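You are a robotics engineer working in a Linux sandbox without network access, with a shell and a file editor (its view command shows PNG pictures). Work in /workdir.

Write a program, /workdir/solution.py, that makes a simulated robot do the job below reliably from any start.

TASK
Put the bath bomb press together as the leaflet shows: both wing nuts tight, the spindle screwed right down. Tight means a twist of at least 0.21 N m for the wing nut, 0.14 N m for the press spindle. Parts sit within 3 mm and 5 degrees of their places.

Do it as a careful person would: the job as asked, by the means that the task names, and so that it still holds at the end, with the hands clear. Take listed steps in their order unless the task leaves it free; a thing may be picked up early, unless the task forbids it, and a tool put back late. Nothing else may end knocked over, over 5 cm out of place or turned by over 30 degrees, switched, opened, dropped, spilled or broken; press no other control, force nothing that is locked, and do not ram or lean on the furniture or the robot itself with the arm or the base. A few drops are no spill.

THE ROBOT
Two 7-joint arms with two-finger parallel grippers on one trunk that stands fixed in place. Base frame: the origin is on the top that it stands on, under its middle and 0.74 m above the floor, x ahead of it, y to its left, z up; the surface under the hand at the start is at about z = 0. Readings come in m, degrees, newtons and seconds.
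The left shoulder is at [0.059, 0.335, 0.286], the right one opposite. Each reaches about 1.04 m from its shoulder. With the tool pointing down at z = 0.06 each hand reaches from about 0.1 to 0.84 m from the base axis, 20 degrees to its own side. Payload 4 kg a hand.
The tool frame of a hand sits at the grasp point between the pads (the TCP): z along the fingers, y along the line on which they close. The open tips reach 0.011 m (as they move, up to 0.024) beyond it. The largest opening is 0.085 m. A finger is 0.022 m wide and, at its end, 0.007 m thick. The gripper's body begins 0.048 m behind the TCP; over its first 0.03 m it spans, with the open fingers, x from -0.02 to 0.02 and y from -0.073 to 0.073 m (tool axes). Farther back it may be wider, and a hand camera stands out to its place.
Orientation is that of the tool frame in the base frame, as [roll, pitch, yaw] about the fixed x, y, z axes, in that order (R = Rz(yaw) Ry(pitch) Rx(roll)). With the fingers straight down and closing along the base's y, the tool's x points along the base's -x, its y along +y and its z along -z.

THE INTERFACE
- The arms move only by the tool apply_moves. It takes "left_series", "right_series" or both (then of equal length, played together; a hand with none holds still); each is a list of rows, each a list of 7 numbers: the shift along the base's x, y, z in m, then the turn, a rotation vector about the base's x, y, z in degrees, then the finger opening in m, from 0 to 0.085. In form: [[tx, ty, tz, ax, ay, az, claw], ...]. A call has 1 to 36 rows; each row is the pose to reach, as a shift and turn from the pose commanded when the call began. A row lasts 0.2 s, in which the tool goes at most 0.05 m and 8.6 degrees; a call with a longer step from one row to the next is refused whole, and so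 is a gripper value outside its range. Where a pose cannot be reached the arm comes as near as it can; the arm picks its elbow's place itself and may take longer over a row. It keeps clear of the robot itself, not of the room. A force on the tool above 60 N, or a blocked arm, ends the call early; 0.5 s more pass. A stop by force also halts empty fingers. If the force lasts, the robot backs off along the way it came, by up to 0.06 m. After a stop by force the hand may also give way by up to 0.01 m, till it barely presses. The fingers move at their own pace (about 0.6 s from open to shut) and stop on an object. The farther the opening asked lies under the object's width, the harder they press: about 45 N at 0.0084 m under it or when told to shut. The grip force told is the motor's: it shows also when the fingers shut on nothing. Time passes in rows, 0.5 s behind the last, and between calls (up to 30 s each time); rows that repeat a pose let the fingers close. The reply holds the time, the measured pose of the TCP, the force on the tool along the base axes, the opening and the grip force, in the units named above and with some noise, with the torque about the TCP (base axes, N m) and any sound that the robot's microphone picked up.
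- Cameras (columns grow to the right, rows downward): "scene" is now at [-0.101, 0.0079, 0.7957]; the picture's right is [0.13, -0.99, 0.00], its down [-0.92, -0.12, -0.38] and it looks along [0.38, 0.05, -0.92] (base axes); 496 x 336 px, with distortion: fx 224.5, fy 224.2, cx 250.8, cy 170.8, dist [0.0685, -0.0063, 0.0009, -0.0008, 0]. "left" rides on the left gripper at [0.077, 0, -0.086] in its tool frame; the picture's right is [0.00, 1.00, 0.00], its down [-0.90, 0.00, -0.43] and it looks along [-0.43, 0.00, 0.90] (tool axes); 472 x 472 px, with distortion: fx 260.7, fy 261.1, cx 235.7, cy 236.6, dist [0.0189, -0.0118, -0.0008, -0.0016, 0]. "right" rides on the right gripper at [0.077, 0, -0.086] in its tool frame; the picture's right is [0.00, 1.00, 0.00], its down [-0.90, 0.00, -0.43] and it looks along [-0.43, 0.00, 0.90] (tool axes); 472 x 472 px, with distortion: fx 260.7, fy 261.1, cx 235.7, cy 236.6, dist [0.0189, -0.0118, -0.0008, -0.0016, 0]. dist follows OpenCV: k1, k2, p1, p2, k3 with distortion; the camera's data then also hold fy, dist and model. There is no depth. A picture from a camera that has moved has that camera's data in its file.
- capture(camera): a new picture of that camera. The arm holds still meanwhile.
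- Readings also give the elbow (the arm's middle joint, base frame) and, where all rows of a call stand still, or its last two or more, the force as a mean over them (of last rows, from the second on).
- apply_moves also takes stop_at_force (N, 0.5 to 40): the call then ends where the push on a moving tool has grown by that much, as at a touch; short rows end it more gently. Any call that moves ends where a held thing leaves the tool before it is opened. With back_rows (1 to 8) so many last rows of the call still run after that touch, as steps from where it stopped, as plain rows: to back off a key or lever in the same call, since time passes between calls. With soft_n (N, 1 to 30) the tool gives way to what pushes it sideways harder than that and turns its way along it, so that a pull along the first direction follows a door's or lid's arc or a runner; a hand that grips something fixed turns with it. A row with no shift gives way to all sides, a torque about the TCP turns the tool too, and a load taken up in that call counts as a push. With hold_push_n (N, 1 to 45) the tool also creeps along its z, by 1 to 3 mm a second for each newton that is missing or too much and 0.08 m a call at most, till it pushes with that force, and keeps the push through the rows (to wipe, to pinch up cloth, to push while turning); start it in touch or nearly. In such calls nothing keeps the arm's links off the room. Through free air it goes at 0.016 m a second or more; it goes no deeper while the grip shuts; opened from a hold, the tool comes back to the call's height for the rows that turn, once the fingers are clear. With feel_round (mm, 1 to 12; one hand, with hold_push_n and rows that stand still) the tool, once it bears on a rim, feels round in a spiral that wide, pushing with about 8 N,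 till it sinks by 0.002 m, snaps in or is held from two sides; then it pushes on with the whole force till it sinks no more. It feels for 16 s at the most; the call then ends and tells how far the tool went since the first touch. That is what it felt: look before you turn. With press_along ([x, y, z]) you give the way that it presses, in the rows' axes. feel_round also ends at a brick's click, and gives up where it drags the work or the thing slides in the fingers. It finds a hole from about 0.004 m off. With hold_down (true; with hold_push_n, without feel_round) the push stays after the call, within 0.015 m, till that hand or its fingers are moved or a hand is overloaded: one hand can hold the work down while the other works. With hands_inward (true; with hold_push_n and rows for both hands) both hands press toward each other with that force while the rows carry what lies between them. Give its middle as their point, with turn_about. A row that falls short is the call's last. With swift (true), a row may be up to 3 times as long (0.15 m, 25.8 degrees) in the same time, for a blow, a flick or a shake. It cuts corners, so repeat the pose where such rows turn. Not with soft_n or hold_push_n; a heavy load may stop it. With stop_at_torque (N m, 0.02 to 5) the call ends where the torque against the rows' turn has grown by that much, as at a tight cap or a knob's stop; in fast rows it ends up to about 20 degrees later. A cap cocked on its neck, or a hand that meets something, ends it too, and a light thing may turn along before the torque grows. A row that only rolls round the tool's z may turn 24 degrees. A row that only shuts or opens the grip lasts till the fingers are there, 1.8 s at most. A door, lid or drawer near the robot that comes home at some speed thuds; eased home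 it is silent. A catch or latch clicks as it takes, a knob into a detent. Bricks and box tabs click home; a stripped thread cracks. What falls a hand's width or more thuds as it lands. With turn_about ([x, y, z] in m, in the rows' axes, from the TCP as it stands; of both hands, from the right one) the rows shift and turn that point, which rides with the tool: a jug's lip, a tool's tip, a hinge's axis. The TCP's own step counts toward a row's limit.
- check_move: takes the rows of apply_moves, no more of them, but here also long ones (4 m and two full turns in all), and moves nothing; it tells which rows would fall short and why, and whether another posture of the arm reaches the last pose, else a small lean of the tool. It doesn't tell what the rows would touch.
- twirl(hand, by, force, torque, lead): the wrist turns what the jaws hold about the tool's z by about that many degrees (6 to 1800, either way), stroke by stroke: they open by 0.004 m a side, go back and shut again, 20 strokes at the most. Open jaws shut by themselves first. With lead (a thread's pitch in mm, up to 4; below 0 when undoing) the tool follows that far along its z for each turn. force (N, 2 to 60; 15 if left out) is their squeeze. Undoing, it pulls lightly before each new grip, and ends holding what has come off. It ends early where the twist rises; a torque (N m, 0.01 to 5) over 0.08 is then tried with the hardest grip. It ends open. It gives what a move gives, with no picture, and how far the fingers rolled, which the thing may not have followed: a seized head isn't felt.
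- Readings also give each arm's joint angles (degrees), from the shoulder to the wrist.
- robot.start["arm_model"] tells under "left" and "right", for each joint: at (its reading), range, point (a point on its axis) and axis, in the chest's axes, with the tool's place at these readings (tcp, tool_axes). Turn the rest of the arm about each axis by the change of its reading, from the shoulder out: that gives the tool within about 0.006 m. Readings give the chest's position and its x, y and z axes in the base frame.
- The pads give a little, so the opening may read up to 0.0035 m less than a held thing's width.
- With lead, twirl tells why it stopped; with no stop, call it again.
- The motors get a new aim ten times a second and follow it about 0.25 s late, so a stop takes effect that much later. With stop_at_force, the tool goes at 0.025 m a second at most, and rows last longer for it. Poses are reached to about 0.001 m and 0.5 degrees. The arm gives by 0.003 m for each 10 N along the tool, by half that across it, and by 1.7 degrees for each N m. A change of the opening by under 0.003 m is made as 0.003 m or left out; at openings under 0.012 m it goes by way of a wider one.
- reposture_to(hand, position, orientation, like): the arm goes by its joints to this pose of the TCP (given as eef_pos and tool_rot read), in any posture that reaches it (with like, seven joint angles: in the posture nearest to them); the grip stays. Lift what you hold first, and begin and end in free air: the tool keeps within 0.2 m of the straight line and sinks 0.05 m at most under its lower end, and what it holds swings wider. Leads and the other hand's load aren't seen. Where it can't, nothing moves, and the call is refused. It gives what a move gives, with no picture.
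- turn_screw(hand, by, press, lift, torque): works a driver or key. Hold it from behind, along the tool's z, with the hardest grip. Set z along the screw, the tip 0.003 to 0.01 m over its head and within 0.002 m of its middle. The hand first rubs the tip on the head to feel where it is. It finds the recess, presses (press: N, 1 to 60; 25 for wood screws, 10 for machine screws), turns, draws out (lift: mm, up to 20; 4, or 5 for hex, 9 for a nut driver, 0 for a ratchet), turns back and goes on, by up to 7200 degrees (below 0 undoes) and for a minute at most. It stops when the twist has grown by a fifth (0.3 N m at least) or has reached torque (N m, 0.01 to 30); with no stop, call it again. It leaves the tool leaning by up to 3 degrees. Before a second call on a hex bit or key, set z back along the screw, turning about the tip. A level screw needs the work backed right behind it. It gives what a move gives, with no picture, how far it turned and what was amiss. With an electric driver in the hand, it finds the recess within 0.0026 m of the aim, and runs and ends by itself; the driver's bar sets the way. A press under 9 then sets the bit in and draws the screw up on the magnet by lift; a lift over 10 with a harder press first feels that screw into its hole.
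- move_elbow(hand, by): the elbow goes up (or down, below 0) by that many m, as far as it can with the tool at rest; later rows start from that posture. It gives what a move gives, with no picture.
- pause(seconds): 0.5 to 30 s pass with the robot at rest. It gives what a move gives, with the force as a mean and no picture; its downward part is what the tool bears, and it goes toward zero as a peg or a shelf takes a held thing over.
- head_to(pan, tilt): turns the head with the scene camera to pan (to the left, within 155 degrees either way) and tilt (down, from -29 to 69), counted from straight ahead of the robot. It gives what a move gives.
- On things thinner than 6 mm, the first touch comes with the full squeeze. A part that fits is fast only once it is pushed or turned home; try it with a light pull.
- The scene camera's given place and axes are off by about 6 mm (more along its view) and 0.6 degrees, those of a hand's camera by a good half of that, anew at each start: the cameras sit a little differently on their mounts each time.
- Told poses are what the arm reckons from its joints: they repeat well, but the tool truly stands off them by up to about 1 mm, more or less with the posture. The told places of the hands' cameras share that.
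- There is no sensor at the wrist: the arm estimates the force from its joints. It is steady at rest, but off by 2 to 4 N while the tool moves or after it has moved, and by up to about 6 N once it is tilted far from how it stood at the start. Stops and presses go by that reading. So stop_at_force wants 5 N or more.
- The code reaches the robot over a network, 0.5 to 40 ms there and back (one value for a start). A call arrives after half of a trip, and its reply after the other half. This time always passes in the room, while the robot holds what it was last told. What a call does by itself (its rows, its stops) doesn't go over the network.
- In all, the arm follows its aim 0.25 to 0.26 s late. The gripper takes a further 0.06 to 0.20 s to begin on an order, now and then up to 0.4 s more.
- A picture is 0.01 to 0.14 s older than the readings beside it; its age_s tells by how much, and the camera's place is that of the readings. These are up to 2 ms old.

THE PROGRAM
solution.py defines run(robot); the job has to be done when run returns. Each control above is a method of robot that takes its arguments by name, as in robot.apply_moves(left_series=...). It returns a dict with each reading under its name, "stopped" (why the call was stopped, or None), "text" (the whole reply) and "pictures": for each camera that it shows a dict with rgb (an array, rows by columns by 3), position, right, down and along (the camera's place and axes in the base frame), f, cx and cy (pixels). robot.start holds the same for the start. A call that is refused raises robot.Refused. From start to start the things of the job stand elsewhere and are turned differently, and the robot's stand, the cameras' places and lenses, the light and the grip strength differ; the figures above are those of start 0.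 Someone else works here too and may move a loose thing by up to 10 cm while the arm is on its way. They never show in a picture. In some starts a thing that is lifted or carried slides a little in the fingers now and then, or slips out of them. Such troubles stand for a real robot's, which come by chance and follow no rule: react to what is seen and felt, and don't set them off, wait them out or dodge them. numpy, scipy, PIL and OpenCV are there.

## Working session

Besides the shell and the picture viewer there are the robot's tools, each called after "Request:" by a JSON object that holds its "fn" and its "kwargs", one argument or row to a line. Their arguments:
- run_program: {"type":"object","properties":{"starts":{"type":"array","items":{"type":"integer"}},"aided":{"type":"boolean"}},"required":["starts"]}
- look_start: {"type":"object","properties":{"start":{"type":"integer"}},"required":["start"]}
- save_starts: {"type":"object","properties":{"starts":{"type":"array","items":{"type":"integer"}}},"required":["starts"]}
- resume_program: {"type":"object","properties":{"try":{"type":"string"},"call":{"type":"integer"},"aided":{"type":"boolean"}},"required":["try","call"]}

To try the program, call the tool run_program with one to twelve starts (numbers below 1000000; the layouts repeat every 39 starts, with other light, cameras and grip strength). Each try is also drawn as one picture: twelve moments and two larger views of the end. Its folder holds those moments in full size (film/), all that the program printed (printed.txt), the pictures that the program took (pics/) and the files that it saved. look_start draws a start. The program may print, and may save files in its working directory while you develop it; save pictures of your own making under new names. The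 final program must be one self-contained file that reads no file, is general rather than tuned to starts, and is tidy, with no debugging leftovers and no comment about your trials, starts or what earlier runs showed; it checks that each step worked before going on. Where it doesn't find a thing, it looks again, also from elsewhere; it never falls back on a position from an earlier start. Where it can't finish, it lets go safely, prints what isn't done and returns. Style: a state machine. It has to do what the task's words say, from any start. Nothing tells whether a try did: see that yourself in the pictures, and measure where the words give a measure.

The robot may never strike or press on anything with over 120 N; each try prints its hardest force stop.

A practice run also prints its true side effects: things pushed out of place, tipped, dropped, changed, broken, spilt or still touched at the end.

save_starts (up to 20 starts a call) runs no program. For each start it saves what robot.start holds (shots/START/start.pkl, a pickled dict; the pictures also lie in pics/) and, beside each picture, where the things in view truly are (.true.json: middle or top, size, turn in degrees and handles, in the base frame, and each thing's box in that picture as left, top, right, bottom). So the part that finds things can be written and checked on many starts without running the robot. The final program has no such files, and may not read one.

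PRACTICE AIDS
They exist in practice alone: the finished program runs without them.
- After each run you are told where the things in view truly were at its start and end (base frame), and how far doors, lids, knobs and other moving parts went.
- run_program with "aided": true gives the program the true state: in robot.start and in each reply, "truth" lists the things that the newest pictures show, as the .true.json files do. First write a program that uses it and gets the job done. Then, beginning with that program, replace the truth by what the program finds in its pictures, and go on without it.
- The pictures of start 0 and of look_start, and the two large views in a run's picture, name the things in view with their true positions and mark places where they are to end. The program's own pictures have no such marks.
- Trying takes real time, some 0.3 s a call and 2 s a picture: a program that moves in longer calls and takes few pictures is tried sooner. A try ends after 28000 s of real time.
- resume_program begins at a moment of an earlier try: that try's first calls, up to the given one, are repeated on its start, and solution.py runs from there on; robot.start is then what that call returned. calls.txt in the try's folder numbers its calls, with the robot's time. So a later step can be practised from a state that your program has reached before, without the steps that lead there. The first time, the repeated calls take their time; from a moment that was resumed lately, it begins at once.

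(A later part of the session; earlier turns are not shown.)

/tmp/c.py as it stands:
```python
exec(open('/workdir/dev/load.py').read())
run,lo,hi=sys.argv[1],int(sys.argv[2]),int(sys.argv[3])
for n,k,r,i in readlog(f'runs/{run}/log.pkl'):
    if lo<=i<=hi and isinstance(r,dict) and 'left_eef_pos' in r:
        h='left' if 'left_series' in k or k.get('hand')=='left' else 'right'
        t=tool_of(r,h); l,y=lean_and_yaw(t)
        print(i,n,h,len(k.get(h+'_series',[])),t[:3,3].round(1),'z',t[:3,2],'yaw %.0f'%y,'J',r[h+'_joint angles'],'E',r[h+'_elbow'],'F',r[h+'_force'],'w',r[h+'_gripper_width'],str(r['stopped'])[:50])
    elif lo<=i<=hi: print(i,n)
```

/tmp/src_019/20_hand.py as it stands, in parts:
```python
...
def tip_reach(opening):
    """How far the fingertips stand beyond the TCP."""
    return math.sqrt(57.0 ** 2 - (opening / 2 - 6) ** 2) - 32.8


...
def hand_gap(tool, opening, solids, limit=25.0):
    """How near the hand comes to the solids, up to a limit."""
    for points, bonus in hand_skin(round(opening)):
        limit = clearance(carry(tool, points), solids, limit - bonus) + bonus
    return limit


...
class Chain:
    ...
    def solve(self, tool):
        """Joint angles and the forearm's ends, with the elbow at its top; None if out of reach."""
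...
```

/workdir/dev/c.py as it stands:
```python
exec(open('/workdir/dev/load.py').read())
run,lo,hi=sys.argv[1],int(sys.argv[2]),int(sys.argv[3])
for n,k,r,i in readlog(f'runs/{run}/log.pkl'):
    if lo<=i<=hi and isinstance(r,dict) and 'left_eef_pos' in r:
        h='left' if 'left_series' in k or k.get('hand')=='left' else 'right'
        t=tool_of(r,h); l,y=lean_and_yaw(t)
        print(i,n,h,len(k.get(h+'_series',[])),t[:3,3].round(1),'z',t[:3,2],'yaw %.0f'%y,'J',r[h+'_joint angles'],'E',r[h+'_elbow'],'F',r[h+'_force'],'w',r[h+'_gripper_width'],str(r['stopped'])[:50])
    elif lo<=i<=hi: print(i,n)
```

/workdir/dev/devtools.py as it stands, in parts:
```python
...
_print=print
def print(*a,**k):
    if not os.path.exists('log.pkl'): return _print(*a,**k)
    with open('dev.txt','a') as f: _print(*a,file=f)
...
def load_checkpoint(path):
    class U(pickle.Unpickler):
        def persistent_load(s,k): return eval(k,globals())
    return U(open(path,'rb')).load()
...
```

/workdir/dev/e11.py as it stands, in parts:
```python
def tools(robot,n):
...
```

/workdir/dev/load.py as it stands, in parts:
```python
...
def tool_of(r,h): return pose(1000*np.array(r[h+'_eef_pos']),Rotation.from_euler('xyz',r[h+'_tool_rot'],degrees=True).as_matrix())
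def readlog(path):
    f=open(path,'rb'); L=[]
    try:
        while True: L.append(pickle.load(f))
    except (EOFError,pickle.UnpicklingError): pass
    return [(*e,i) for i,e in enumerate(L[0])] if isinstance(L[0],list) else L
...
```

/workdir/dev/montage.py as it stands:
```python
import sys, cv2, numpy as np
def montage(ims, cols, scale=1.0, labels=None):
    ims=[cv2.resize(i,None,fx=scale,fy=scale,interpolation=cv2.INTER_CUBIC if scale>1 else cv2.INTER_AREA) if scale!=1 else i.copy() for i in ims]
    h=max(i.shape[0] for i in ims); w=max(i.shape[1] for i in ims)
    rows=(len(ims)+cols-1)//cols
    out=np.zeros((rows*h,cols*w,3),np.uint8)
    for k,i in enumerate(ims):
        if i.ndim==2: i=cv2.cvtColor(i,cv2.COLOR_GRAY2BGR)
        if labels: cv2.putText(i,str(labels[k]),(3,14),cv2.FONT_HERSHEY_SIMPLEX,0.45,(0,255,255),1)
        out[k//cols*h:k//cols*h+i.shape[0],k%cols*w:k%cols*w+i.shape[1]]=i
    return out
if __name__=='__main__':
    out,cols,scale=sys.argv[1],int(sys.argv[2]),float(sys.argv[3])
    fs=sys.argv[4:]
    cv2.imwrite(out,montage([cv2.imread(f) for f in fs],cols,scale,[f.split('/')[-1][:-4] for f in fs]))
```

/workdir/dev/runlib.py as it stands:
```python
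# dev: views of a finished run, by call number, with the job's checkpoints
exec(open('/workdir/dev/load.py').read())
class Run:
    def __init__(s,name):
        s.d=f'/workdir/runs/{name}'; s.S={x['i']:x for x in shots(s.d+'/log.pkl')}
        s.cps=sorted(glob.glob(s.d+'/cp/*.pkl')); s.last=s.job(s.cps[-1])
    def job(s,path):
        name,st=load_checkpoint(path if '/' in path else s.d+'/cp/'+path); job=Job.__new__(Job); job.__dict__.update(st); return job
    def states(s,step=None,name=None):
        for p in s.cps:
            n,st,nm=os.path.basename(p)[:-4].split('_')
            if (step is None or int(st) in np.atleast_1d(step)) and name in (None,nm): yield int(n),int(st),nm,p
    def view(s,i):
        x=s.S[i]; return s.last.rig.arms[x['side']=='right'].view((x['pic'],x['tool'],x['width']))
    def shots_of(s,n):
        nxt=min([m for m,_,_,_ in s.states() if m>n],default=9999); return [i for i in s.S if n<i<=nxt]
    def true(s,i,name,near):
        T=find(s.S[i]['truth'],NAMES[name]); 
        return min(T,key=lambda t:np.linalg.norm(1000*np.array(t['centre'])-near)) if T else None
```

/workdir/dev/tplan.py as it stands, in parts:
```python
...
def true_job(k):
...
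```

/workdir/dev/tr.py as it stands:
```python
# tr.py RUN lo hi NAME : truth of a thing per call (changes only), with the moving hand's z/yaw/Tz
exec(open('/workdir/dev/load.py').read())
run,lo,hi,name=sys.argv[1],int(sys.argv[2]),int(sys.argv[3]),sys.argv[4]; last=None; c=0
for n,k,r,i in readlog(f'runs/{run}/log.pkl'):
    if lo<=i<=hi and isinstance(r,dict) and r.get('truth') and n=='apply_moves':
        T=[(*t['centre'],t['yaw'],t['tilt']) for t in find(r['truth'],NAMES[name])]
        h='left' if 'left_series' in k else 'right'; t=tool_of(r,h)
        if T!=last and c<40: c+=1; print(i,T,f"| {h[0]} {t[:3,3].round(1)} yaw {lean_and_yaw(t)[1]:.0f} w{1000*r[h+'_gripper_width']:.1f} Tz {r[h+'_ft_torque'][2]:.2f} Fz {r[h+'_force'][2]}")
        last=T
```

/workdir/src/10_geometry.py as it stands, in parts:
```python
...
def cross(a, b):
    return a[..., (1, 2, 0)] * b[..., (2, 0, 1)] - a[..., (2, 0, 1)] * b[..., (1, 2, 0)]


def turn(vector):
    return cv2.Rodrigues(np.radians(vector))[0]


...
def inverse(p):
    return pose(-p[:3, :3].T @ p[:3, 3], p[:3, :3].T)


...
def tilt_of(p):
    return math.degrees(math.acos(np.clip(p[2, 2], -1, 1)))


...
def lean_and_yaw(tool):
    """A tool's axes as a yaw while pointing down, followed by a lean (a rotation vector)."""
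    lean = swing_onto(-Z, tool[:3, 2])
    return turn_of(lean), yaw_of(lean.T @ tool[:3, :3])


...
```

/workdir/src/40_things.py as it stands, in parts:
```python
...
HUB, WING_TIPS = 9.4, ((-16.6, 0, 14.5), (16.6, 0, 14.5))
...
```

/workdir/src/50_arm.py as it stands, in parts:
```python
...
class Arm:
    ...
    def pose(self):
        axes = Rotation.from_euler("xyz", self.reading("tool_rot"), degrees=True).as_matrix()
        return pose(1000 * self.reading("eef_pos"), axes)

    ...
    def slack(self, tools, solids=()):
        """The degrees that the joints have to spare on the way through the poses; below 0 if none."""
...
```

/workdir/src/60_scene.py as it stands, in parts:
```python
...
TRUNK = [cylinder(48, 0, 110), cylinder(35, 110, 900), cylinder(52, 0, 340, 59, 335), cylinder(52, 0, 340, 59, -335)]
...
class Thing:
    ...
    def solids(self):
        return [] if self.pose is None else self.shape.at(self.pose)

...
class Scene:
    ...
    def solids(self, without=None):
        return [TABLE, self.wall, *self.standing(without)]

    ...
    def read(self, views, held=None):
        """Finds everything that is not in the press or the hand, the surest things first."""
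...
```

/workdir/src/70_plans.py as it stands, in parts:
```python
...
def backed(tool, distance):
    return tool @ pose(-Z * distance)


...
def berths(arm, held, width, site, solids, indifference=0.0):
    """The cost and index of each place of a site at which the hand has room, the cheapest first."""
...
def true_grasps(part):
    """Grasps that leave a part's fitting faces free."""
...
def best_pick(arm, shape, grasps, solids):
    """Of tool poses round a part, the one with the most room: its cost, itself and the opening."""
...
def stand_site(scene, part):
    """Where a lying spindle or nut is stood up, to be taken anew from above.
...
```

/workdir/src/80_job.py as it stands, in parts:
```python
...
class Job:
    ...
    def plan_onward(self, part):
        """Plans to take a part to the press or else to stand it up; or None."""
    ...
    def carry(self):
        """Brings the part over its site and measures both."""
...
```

```bash
cd /workdir && python3 - <<'E'
exec(open('/workdir/dev/load.py').read())
for n,k,r,i in readlog('runs/021_start10/log.pkl'):
    if i in(576,577,586): 
        t=tool_of(r,'right'); print(i,[round(hand_gap(t,14,[s],200),1) for s in TRUNK]); 
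        if i==586: print(r['text'][-500:])
E
python3 dev/show.py 021_start2 8 9
```

```text
576 [187.1, 164.1, 20.4, 200.0]
577 [187.5, 167.9, 16.3, 200.0]
586 [187.9, 168.3, 16.2, 200.0]
2, 0.01, 0.09]
right_gripper_width: 0.0141
right_grasp_force: 31.0
right_joint angles: [83.3, 38.1, 8.5, 74.5, -5.5, 67.9, 72.3]
right_elbow: [0.0959, -0.0721, 0.6172]
right hand out of reach, approached as far as the arm can: row 1 (row 1: the arm would meet the other arm; short by 0.001 m and 8.0 degrees)
right joints allow a turn about the tool's z of: [10.0, -140.0]
chest position: [0.0, 0.0, 0.2859]
chest axes: [[1.0, 0.0, 0.0], [0.0, 1.0, 0.0], [0.0, 0.0, 1.0]]
head pan, tilt: [31.1, 61.1]
== 021_start2

8 LOC wing nut [313 t422] seen 0.58 e[0.5 -0.0 0.9] t0.0/0 plan right cost 3.3 w 14 lean 0 yaw -104 to base True |appr320 seen 0.51 e[0.5 -0.4 0.9] t0.0/0 |gras323 gripped 13.9 19.0 |carr328 held 0.57 held 0.56 base 0.75 |inse335 inserted 0.4 [0.2 -0.5] [0.4 -1.1 6.9] |scre341 180@5.5 180@5.0 180@4.5 180@4.0 180@3.5 180@3.0 180@2.5 180@2.0 180@1.5 180@1.0F7 180@0.5 180@0.0F6 TQ 54@-0.1(0.25) TQ 18@-0.2(0.47) |veri399 base 0.72 seen 0.52 e[0.1 -0.6 -1.1] t0.3/0
9 LOC wing nut [406 t627] seen 0.56 e[-0.1 0.5 -0.0] t90.0/90 plan right cost 12.8 w 9 lean 0 yaw -73 to table False |appr412 seen 0.58 e[0.1 -0.1 -0.0] t90.0/90 |gras415 gripped 9.1 19.7 |carr420 held 0.60 |inse423 inserted -0.2 [1.0 0.2] [0.1 0.1 1.] |rele425
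9 LOC wing nut [427 t648] seen 0.48 e[-0.4 -0.7 -0.0] t90.0/90 plan right cost 8.7 w 9 lean 0 yaw -92 to table False |appr434 seen 0.65 e[-0.3 -0.6 -0.0] t90.0/90 |gras437 gripped 9.1 19.9 |carr442 held 0.62 |inse445 inserted 0.1 [-0.4 -0.3] [0.8 -0.7 0.9] |rele447
9 LOC wing nut [449 t671] seen 0.54 e[0.3 -0.4 -0.0] t90.1/90 plan right cost 30.8 w 32 lean 0 yaw -179 to base False |appr456 seen 0.52 e[0.4 -0.5 -0.0] t90.1/90 |gras460 gripped 32.4 18.7 |carr465 held 0.58 held 0.63 base 0.71 |inse471 stop 473 row 3: the held thing left the tool inserted -2.4 [0.7 -0.6] [0.5 -0.1 -0.5] SETBACK the wing nut is not in the fingers |reco473
9 SUR wing nut [475 t706] DETOUR
9 LOC wing nut [517 t751] seen 0.62 e[0.0 -0.0 0.0] t115.5/116 |nudg523 DETOUR
9 LOC wing nut [532 t793] DETOUR seen 0.64 e[0.5 0.2 -0.0] t90.0/90 plan left cost 7.1 w 9 lean 0 yaw -26 to table False |appr540 seen 0.67 e[0.6 -0.1 -0.] t90.0/90 |gras543 gripped 9.1 20.2 |carr548 held 0.54 |inse551 inserted 0.8 [-0.2 0.0] [1.1 -1. 0.7] |rele553
9 LOC wing nut [555 t825] seen 0.61 e[-0.7 0.0 -0.0] t90.0/90 plan left cost 31.0 w 32 lean 0 yaw 60 to base False |appr561 seen 0.54 e[-0.1 0.2 -0.0] t90.0/90 |gras564 gripped 32.4 17.7 |carr569 stop 571 row 6: the held thing left the tool SETBACK the left arm did not arrive |reco571
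9 SUR wing nut [573 t843]
9 LOC wing nut [613 t880] seen 0.61 e[0.2 -0.0 -0.] t90.0/90 plan left cost 7.7 w 9 lean 0 yaw 80 to table False |appr620 seen 0.68 e[-0.1 0.3 -0.0] t90.0/90 |gras623 gripped 9.1 19.9 |carr628 held 0.57 |inse631 inserted 0.1 [0.1 -0.4] [0.8 0.2 0.1] |rele633
9 LOC wing nut [635 t917] seen 0.53 e[0.0 -0.2 -0.0] t90.0/90 plan left cost 6.8 w 9 lean 0 yaw -89 to table False |appr641 seen 0.64 e[0.5 -1.1 -0.0] t90.0/90 |gras644 gripped 9.1 19.8 |carr649 held 0.63 |inse652 inserted -0.4 [-0.3 0.5] [0.3 -1.7 -0.3] |rele654 |fini656 Not done (the left arm did not arrive): wing nut, spindle
```

```bash
cd /workdir && python3 dev/tr.py 021_start2 458 475 'wing nut' | cut -c1-200; python3 dev/tr.py 021_start2 562 573 'wing nut'| cut -c1-200; python3 dev/c.py 021_start2 471 473;  python3 dev/c.py 021_start2 565 571; cd runs/021_start2/fits; ls | grep -E '^04[67]'
```

```text
458 [(0.439, -0.042, 0.007, 90.0, 90)] | r [448.  -42.2  98.7] yaw -178 w48.7 Tz 0.08 Fz 0.8
464 [(0.44, -0.042, 0.007, 90.0, 90)] | r [449.2 -41.7  23.3] yaw -179 w32.4 Tz 0.04 Fz 6.2
465 [(0.439, -0.042, 0.022, 90.0, 90)] | r [448.5 -42.3  38.1] yaw -179 w32.4 Tz -0.16 Fz 0.6
467 [(0.285, 0.139, 0.271, -130.0, 12)] | r [292.1 126.6 283.6] yaw -54 w32.4 Tz -0.22 Fz -0.3
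470 [(0.286, 0.138, 0.18, -130.0, 12), (0.178, 0.136, 0.166, 152.0, 0)] | r [293.6 126.  192.7] yaw -55 w32.4 Tz -0.11 Fz -0.5
472 [(0.286, 0.138, 0.169, -130.0, 12), (0.178, 0.136, 0.166, 152.0, 0)] | r [293.6 125.4 181.3] yaw -55 w32.4 Tz -0.20 Fz -0.1
473 [(0.32, 0.108, 0.027, -47.0, 164), (0.178, 0.136, 0.166, 152.0, 0)] | r [294.9 124.6 176.1] yaw -54 w22.1 Tz 0.02 Fz -0.5
474 [(0.393, 0.155, 0.006, -26.0, 116), (0.178, 0.136, 0.166, 152.0, 0)] | r [292.8 124.  176.2] yaw -54 w40.8 Tz -0.12 Fz 0.0
563 [(0.419, 0.16, 0.007, -30.0, 90)] | l [414.6 153.2  98.7] yaw 60 w48.7 Tz 0.16 Fz -2.6
568 [(0.42, 0.16, 0.007, -29.0, 91)] | l [415.8 152.6  23.3] yaw 60 w32.4 Tz 0.22 Fz 6.8
569 [(0.419, 0.16, 0.021, -29.0, 91)] | l [415.4 152.3  38. ] yaw 60 w32.4 Tz 0.12 Fz -1.2
571 [(0.442, 0.178, 0.012, 72.0, 66)] | l [404.4 151.8 166.7] yaw 58 w22.3 Tz 0.03 Fz -1.5
572 [(0.452, 0.163, 0.007, 80.0, 90)] | l [404.8 151.9 166.6] yaw 58 w42.5 Tz -0.05 Fz -1.8
471 capture
472 apply_moves right 2 [293.6 125.4 181.3] z [-0.52  0.83 -0.19] yaw -55 J [20.4, 53.9, -9.0, 107.1, -77.6, 74.8, -17.7] E [0.38, -0.2171, 0.535] F [-0.8, -0.6, -0.1] w 0.0324 None
473 apply_moves right 3 [294.9 124.6 176.1] z [-0.53  0.83 -0.19] yaw -54 J [20.4, 54.7, -8.9, 106.3, -76.9, 75.1, -17.6] E [0.3829, -0.2159, 0.5302] F [0.5, -0.1, -0.5] w 0.0221 stopped in row 3 (right hand): the held thing left
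565 apply_moves left 3 [414.5 153.3  63.6] z [ 0. -0. -1.] yaw 60 J [31.3, 32.8, 6.9, 115.3, -6.9, 32.1, -79.7] E [0.2582, 0.216, 0.6389] F [0.6, -1.5, 2.2] w 0.0487 None
566 apply_moves left 8 [413.6 152.8  26.4] z [ 0.  0. -1.] yaw 59 J [30.7, 37.7, 5.8, 116.4, -7.8, 26.2, -78.5] E [0.284, 0.2028, 0.6179] F [0.7, -0.9, -1.4] w 0.0487 None
567 apply_moves left 6 [415.3 152.7  21.5] z [ 0. -0. -1.] yaw 60 J [30.3, 38.5, 5.6, 116.2, -8.1, 25.7, -78.3] E [0.2899, 0.202, 0.615] F [0.5, -0.5, 2.6] w 0.0487 None
568 apply_moves left 1 [415.8 152.6  23.3] z [ 0. -0. -1.] yaw 60 J [30.4, 38.3, 5.8, 116.1, -8.2, 26.0, -78.6] E [0.288, 0.202, 0.6159] F [1.2, -0.5, 6.8] w 0.0324 None
569 apply_moves left 3 [415.4 152.3  38. ] z [ 0. -0. -1.] yaw 60 J [30.9, 36.3, 6.4, 115.8, -7.9, 28.3, -78.9] E [0.2769, 0.2061, 0.6251] F [2.0, 0.0, -1.2] w 0.0324 None
570 check_move
571 apply_moves left 16 [404.4 151.8 166.7] z [-0.09 -0.07 -0.99] yaw 58 J [26.0, 22.6, 4.6, 106.9, -9.2, 54.4, -74.3] E [0.2081, 0.264, 0.674] F [1.2, -0.4, -1.5] w 0.0223 stopped in row 6 (left hand): the held thing left 
0460_seen.jpg
0468_held.jpg
0471_base.jpg
0471_held.jpg
```

```bash
cd /workdir && cat > /tmp/a.py <<'E'
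exec(open('/workdir/dev/runlib.py').read())
R=Run('021_start2')
for cp in ['0412_9_approach.pkl','0434_9_approach.pkl','0456_9_approach.pkl','0620_9_approach.pkl','0641_9_approach.pkl']:
    j=R.job(cp); p=j.part; t=time.time()
    print(cp,p.pose[:3,3],'axis',p.pose[:3,2],'x',p.pose[:3,0],'onward',(lambda q:q and (round(q.cost,1),q.arm.side))(j.plan_onward(p)),round(time.time()-t,2))
    site=stand_site(j.scene,p); solids=j.scene.solids(p)
    for g in list(true_grasps(p))[:2]:
        for arm in j.rig.arms:
            c,tool,o=best_pick(arm,p.shape,g,solids)
            b=next(berths(arm,inverse(g.tools[0])@g.pose,g.width,site,solids,2.0),None)
            print('   ',arm.side,'yaw %.0f'%lean_and_yaw(g.tools[0])[1],'slack %.1f'%arm.slack(g.tools),'pick %.1f'%c,'berth',b)
E
python3 /tmp/a.py
```

```text
0412_9_approach.pkl [375.33 -41.4    6.97] axis [ 0.95  0.3  -0.  ] x [-0.28  0.91 -0.3 ] onward None 0.04
    left yaw 17 slack 26.8 pick inf berth (np.float64(25.676403512017217), 288)
    right yaw 17 slack 20.2 pick inf berth (np.float64(24.57082987831438), 198)
    left yaw -163 slack 26.7 pick inf berth (np.float64(24.131365655576328), 346)
    right yaw -163 slack 6.6 pick inf berth (np.float64(24.117317236171058), 198)
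0434_9_approach.pkl [430.62 -37.39   6.95] axis [ 1.   -0.03  0.  ] x [ 0.03  0.95 -0.31] onward None 0.03
    left yaw -2 slack 32.2 pick inf berth (np.float64(25.832370639731437), 288)
    right yaw -2 slack 25.6 pick inf berth (np.float64(24.509019227782513), 198)
    left yaw 178 slack 15.2 pick inf berth (np.float64(24.06741554339417), 346)
    right yaw 178 slack 13.9 pick inf berth (np.float64(24.33356175620704), 198)
0456_9_approach.pkl [429.33 -42.64   6.98] axis [ 1.    0.02 -0.  ] x [-0.02  0.97  0.25] onward (np.float64(30.8), 'right') 0.43
    left yaw 1 slack 32.6 pick 5.4 berth (np.float64(25.81968018534167), 301)
    right yaw 1 slack 25.3 pick 5.4 berth (np.float64(25.47158379088709), 208)
    left yaw -179 slack 17.1 pick 5.9 berth (np.float64(24.063493347221034), 113)
    right yaw -179 slack 12.1 pick 6.4 berth (np.float64(23.704419128544085), 436)
0620_9_approach.pkl [442.4  164.74   7.  ] axis [ 0.98 -0.18  0.  ] x [0.17 0.94 0.31] onward None 0.03
    left yaw -10 slack 19.0 pick inf berth (np.float64(26.22772074535648), 228)
    right yaw -10 slack 38.0 pick inf berth (np.float64(25.583559141948236), 333)
    left yaw 170 slack 0.8 pick inf berth (np.float64(24.920276803315065), 238)
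    right yaw 170 slack 25.0 pick inf berth (np.float64(23.861959018680658), 316)
0641_9_approach.pkl [430.1  161.62   6.95] axis [ 1.    0.02 -0.  ] x [-0.02  0.95 -0.32] onward None 0.04
    left yaw 1 slack 17.5 pick inf berth (np.float64(26.02606015574921), 288)
    right yaw 1 slack 40.2 pick inf berth (np.float64(24.750402120191566), 198)
    left yaw -179 slack 6.7 pick inf berth (np.float64(24.278786763080912), 346)
    right yaw -179 slack 19.9 pick inf berth (np.float64(24.201355606149857), 198)
```

```bash
cd /workdir && cat > /tmp/a.py <<'E'
exec(open('/workdir/dev/runlib.py').read())
for d in sorted(glob.glob('runs/0[12]*/cp')):
    for cp in sorted(glob.glob(d+'/*_[89]_*.pkl')):
        nm=cp[:-4].split('_')[-1]
        if nm not in('approach','insert'): continue
        try: name,st=load_checkpoint(cp)
        except Exception as e: continue
        pl=st['plan']; p=pl.grasps.pose
        if tilt_of(p)<45: continue
        if nm=='approach': print(cp[5:],'tilt %.0f roll %.0f w %.0f'%(tilt_of(p),math.degrees(math.asin(p[2,0])),pl.grasps.width),p[:3,3].round(0))
        elif pl.grasps.width>20: print('     held wing tips',carry(st['held'],WING_TIPS).round(1).tolist(),'tip at',round(tip_reach(32),1))
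E
python3 /tmp/a.py
```

```text
015_start1/cp/0324_8_approach.pkl tilt 91 roll 17 w 8 [ 336. -184.    6.]
019_start0/cp/0041_8_approach.pkl tilt 90 roll -2 w 33 [422. -37.   7.]
     held wing tips [[0.7, 16.6, 15.8], [0.7, -16.6, 16.8]] tip at 23.3
019_start0/cp/0069_9_approach.pkl tilt 90 roll 4 w 33 [ 417. -114.   14.]
     held wing tips [[1.2, 16.7, 17.5], [1.3, -16.4, 15.4]] tip at 23.3
019_start13/cp/0121_9_approach.pkl tilt 104 roll 2 w 33 [417. -94.   7.]
     held wing tips [[-3.7, 16.7, 21.9], [-2.7, -16.5, 20.8]] tip at 23.3
019_start13/cp/0142_9_approach.pkl tilt 115 roll 0 w 33 [476. -25.  10.]
019_start17/cp/0074_9_approach.pkl tilt 90 roll 2 w 33 [379. -85.  15.]
019_start19/cp/0108_9_approach.pkl tilt 90 roll 0 w 33 [ 387. -207.    7.]
     held wing tips [[0.3, 16.6, 15.9], [0.3, -16.6, 15.8]] tip at 23.3
019_start2/cp/0063_9_approach.pkl tilt 90 roll -17 w 33 [418. -40.   8.]
019_start2/cp/0118_9_approach.pkl tilt 90 roll -17 w 33 [485. -31.   7.]
019_start3/cp/0136_8_approach.pkl tilt 90 roll -17 w 33 [458. -57.   6.]
     held wing tips [[0.0, 15.9, 10.3], [-0.1, -15.8, 20.1]] tip at 23.3
019_start3/cp/0209_9_approach.pkl tilt 90 roll 13 w 33 [450.  35.   5.]
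     held wing tips [[-0.2, 16.0, 19.9], [-0.1, -16.3, 12.3]] tip at 23.3
019_start33/cp/0090_8_approach.pkl tilt 90 roll 11 w 33 [ 353. -158.   15.]
019_start33/cp/0148_8_approach.pkl tilt 90 roll 1 w 33 [ 354. -152.   13.]
019_start33/cp/0269_9_approach.pkl tilt 113 roll 0 w 33 [ 373. -243.   10.]
019_start5/cp/0046_9_approach.pkl tilt 90 roll -2 w 33 [253.  26.  14.]
019_start7/cp/0040_8_approach.pkl tilt 90 roll 2 w 33 [ 318. -360.   14.]
019_start7/cp/0089_8_approach.pkl tilt 90 roll -18 w 33 [ 320. -354.   14.]
019_start7/cp/0134_8_approach.pkl tilt 90 roll -18 w 33 [ 320. -354.   13.]
020_start1/cp/0337_8_approach.pkl tilt 112 roll 5 w 33 [ 350. -169.   10.]
     held wing tips [[6.3, -16.9, 22.3], [6.6, 16.2, 19.4]] tip at 23.3
021_start1/cp/0404_8_approach.pkl tilt 114 roll -0 w 33 [ 343. -177.   10.]
     held wing tips [[5.6, -16.6, 20.1], [5.5, 16.6, 20.3]] tip at 23.3
021_start1/cp/0516_9_approach.pkl tilt 90 roll 3 w 33 [338. -93.   7.]
     held wing tips [[3.0, -16.6, 21.0], [3.0, 16.6, 19.5]] tip at 23.3
021_start10/cp/0505_9_approach.pkl tilt 90 roll 19 w 9 [314. -26.  15.]
021_start10/cp/0531_9_approach.pkl tilt 90 roll -14 w 32 [313.  63.   7.]
     held wing tips [[2.4, -15.9, 13.8], [2.7, 16.3, 21.8]] tip at 23.3
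021_start2/cp/0412_9_approach.pkl tilt 90 roll -17 w 9 [375. -41.   7.]
021_start2/cp/0434_9_approach.pkl tilt 90 roll -18 w 9 [431. -37.   7.]
021_start2/cp/0456_9_approach.pkl tilt 90 roll 14 w 32 [429. -43.   7.]
     held wing tips [[3.6, -15.9, 23.2], [3.4, 16.3, 15.0]] tip at 23.3
021_start2/cp/0540_9_approach.pkl tilt 90 roll 17 w 9 [407. 177.   7.]
021_start2/cp/0561_9_approach.pkl tilt 90 roll 16 w 32 [423. 169.   7.]
021_start2/cp/0620_9_approach.pkl tilt 90 roll 18 w 9 [442. 165.   7.]
021_start2/cp/0641_9_approach.pkl tilt 90 roll -19 w 9 [430. 162.   7.]
--
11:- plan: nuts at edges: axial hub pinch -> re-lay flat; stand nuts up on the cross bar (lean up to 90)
```

```bash
cd /workdir && cp -r src /workdir/dev/src_021 && cat dev/tplan.py && cat dev/looks.py && cat dev/build.py && ls dev
```

```text
# offline: plan every step of every layout from the true poses
exec(open('/workdir/dev/load.py').read())
class Fake:
    Refused=Exception
    def __init__(s,k): s.start=pickle.load(open(f'/workdir/shots/{k}/start.pkl','rb'))
SIGN=int(os.environ.get('SIGN',1))
def true_job(k):
    job=Job(Fake(k)); sc=job.scene; th=[]
    for f in glob.glob(f'/workdir/shots/{k}/pics/*.true.json'):
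        for t in json.load(open(f))['things']:
            if not any(t['name']==u['name'] and np.allclose(t['centre'],u['centre'],atol=.003) for u in th): th.append(t)
    for a in job.rig.arms: a.mount=MOUNT0
    for x in [sc.base,sc.leaflet,sc.bar_board,sc.die_board,*sc.parts]:
        T=find(th,NAMES[x.name])
        if not T: continue
        t=T[0]; th.remove(t); R=turn(Z*t['yaw'])@turn(X*t['tilt']*SIGN)
        p=pose(1000*np.array(t['centre'])-R@x.shape.middle,R)
        if x.name=='wing nut' and t['tilt']>60:
            best=None
            for roll in (0,8,-8,15,-15,19,-19):
                q=p@spun(Z*roll); g=height_over(carry(q,x.shape.skin),sc.floors())
                if best is None or (best[0]<-1.2 and g>best[0]): best=(g,q)
            p=shifted(best[1],-Z*best[0])
        else:
            low=carry(p,x.shape.skin)[:,2].min(); p[2,3]+=(8 if t['foot_top_z'][0]>.0015 and t['foot_top_z'][0]<.01 else max(0,round(1000*t['foot_top_z'][0])))-low
        x.pose=x.squared(p) if isinstance(x,Part) else p
    return job
def play(job,steps):
    o=''; job.room_made=True; d=plan_drag(job.rig.arms,job.scene)
    if d: sh=(d[2]-d[1])[:3,3]; o+=f' drag {d[0].side} {sh.round()}'; job.scene.base.pose=shifted(job.scene.base.pose,sh)
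    for job.step in steps:
        try: job.choose()
        except Setback: o+=' ?'; job.part=next(p for p in job.scene.parts if p.name==STEPS[job.step][0] and not p.in_press)
        for rep in range(5 if job.part.pose is not None else 0):
            p=job.plan_ahead()
            if p is None:
                q=plan_push(job.rig.arms,job.part,job.scene.solids(job.part)); o+=f' {job.part.name[:4]}:'+('push' if q else 'NONE')
                if not q: break
                job.part.pose=shifted(job.part.pose,.85*(q[2]-q[1])[:3,3]); continue
            i=next(berths(p.arm,p.held,p.grasps.width,p.site,job.scene.solids(job.part)))[1]; place=p.site.anchor.pose@p.site.places[i]
            if p.cost>12 or lean_of(p.tool)>20 or not p.site.in_press: o+=f' {job.part.name[:4]}:{p.arm.side[0]}{p.cost:.0f}/w{p.grasps.width:.0f}/{lean_of(p.tool):.0f}>{lean_of(place@inverse(p.held)):.0f}'+('' if p.site.in_press else p.site.anchor.name[:3])
            if p.site.in_press: break
            job.part.pose=job.part.come_to_rest(place)
        kind=job.part.kind; job.part.pose=job.seat; job.part.in_press=True
    return o
if __name__=='__main__':
  for k in map(int,sys.argv[1:]):
    job=true_job(k); t0=time.time(); _print(f'{k}:',play(job,range(len(STEPS))),f'{time.time()-t0:.0f}s',flush=True)
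exec(open('/workdir/dev/tplan.py').read().split("if __name__")[0])
RUNS={int(p.split('start')[1]):p for p in sorted(glob.glob('/workdir/runs/009*')+glob.glob('/workdir/runs/010*'))}
def surveyed(k):
    d=RUNS[k]; name,st=load_checkpoint(glob.glob(d+'/cp/*surveyed.pkl')[0]); job=Job.__new__(Job); job.__dict__.update(st)
    S={s['i']:s for s in shots(d+'/log.pkl')}; looks={}; T=[]
    for s in S.values():
        for t in s['truth'] or []:
            if not any(t['name']==u['name'] and np.allclose(t['centre'],u['centre'],atol=.003) for u in T): T.append(t)
    def V(s): return job.rig.arms[s['side']=='right'].view((s['pic'],s['tool'],s['width']))
    for i,ns in pickle.load(open(d+'/looks.pkl','rb')): looks[i]=[V(S[n]) for n in ns]
    job.survey_views=[V(s) for s in list(S.values())[:8]]
    return job,looks,T
def nearest(T,th,p=None):
    m=carry(th.pose if p is None else p,th.shape.middle); u=min(find(T,NAMES[th.name]),key=lambda u:np.linalg.norm(m-1000*np.array(u['centre']))); return u,m-1000*np.array(u['centre'])
import sys,glob
parts=[open(f).read() for f in sorted(glob.glob('/workdir/src/*.py'))]
src='\n\n'.join(parts)
if len(sys.argv)>1:
    src+='\n\n'+open('/workdir/dev/devtools.py').read()
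    for f in sys.argv[1:]:
        src+='\n\n'+(open(f).read() if f.endswith('.py') else f)
open('/workdir/solution.py','w').write(src)
build.py
c.py
devtools.py
e1.py
e10.py
e11.py
e12.py
e13.py
e2.py
e3.py
e4.py
e5.py
e6.py
e7.py
e8.py
e9.py
ed.py
fingerS.pkl
fingers.py
load.py
looks.py
montage.py
pk.py
runlib.py
show.py
src_021
t.py
tplan.py
tr.py
tsurvey.py
v10.py
v4.py
xlib.py
```

```bash
cd /workdir && cat > /tmp/a.py <<'E'
exec(open('/workdir/dev/tplan.py').read().split("if __name__")[0])
job=true_job(2); L,Rr=job.rig.arms
out=[]
for x,y,z,head,slant in itertools.product((300,350,400),(-60,0,60),(300,350,400),(-110,-90,-70,-50),(0,20,35)):
    sl=[]
    for arm,oth in((L,Rr),(Rr,L)):
      for sg in (1,-1):
        zt=turn(Z*head*arm.outward)@turn(Y*slant)@X; up=turn(Z*head*arm.outward)@turn(Y*slant)@Z
        yt=sg*up; P=np.array([x,y*arm.outward,z]); t=backed(pose(P,np.stack([cross(yt,zt),yt,zt],1)),26)
        b=pose(P+up*30,np.stack([zt,cross(-up,zt),-up],1))
        sl+=[arm.slack([t,backed(t,50)]),oth.slack([b,backed(b,75)])]
    out.append((round(min(sl),1),x,y,z,head,slant,np.round(sl).tolist(),arm.chain.solve(t) and arm.chain.solve(t)[0].round().tolist()))
for s in (0,20,35):
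    for o in sorted([o for o in out if o[5]==s],reverse=True)[:5]: _print(o)
_print(L.chain.limits.tolist())
E
python3 /tmp/a.py
```

```text
(np.float64(14.8), 400, 0, 300, -90, 0, [15.0, 17.0, 15.0, 17.0, 15.0, 17.0, 15.0, 17.0], [-1.0, 40.0, -0.0, 127.0, -89.0, 90.0, 77.0])
(np.float64(12.3), 400, 60, 300, -90, 0, [16.0, 12.0, 16.0, 12.0, 16.0, 12.0, 16.0, 12.0], [-11.0, 40.0, -0.0, 126.0, -79.0, 93.0, 77.0])
(np.float64(10.3), 400, -60, 300, -110, 0, [16.0, 10.0, 16.0, 10.0, 16.0, 10.0, 16.0, 10.0], [9.0, 47.0, 0.0, 104.0, -81.0, 95.0, 61.0])
(np.float64(9.5), 400, -60, 350, -110, 0, [14.0, 10.0, 14.0, 10.0, 14.0, 10.0, 14.0, 10.0], [9.0, 41.0, 0.0, 103.0, -81.0, 96.0, 54.0])
(np.float64(8.0), 350, -60, 350, -110, 0, [16.0, 8.0, 16.0, 8.0, 16.0, 8.0, 16.0, 8.0], [10.0, 37.0, -0.0, 113.0, -82.0, 95.0, 60.0])
(np.float64(19.7), 400, 60, 300, -90, 20, [20.0, 22.0, 20.0, 22.0, 20.0, 22.0, 20.0, 22.0], [-8.0, 23.0, -0.0, 122.0, -72.0, 78.0, 55.0])
(np.float64(19.4), 400, -60, 300, -90, 20, [21.0, 30.0, 19.0, 30.0, 19.0, 30.0, 21.0, 30.0], [12.0, 23.0, 0.0, 121.0, -88.0, 67.0, 52.0])
(np.float64(19.2), 400, 0, 300, -90, 20, [19.0, 26.0, 19.0, 26.0, 19.0, 26.0, 19.0, 26.0], [2.0, 23.0, -0.0, 123.0, -80.0, 72.0, 54.0])
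(np.float64(16.3), 400, 60, 350, -90, 20, [24.0, 21.0, 16.0, 21.0, 16.0, 21.0, 24.0, 21.0], [-8.0, 17.0, 0.0, 118.0, -71.0, 81.0, 45.0])
(np.float64(16.0), 350, -60, 300, -110, 20, [30.0, 16.0, 18.0, 16.0, 18.0, 16.0, 30.0, 16.0], [13.0, 29.0, 0.0, 110.0, -72.0, 79.0, 49.0])
(np.float64(13.9), 350, 60, 300, -110, 35, [25.0, 16.0, 14.0, 16.0, 14.0, 16.0, 25.0, 16.0], [2.0, 19.0, 0.0, 109.0, -52.0, 82.0, 40.0])
(np.float64(12.5), 400, 60, 300, -110, 35, [23.0, 19.0, 13.0, 19.0, 13.0, 19.0, 23.0, 19.0], [2.0, 24.0, -0.0, 100.0, -51.0, 84.0, 38.0])
(np.float64(12.4), 300, 0, 300, -110, 35, [26.0, 17.0, 12.0, 17.0, 12.0, 17.0, 26.0, 17.0], [12.0, 14.0, 0.0, 116.0, -58.0, 74.0, 38.0])
(np.float64(11.8), 350, 60, 300, -90, 35, [18.0, 31.0, 12.0, 31.0, 12.0, 31.0, 18.0, 31.0], [-1.0, 8.0, -0.0, 124.0, -62.0, 68.0, 37.0])
(np.float64(11.5), 350, 0, 300, -110, 35, [31.0, 22.0, 12.0, 22.0, 12.0, 22.0, 31.0, 22.0], [11.0, 19.0, -0.0, 108.0, -56.0, 76.0, 36.0])
[[-175.0, 175.0], [-126.0, 126.0], [-175.0, 175.0], [2.0, 145.0], [-175.0, 175.0], [-117.0, 117.0], [-175.0, 175.0]]
```

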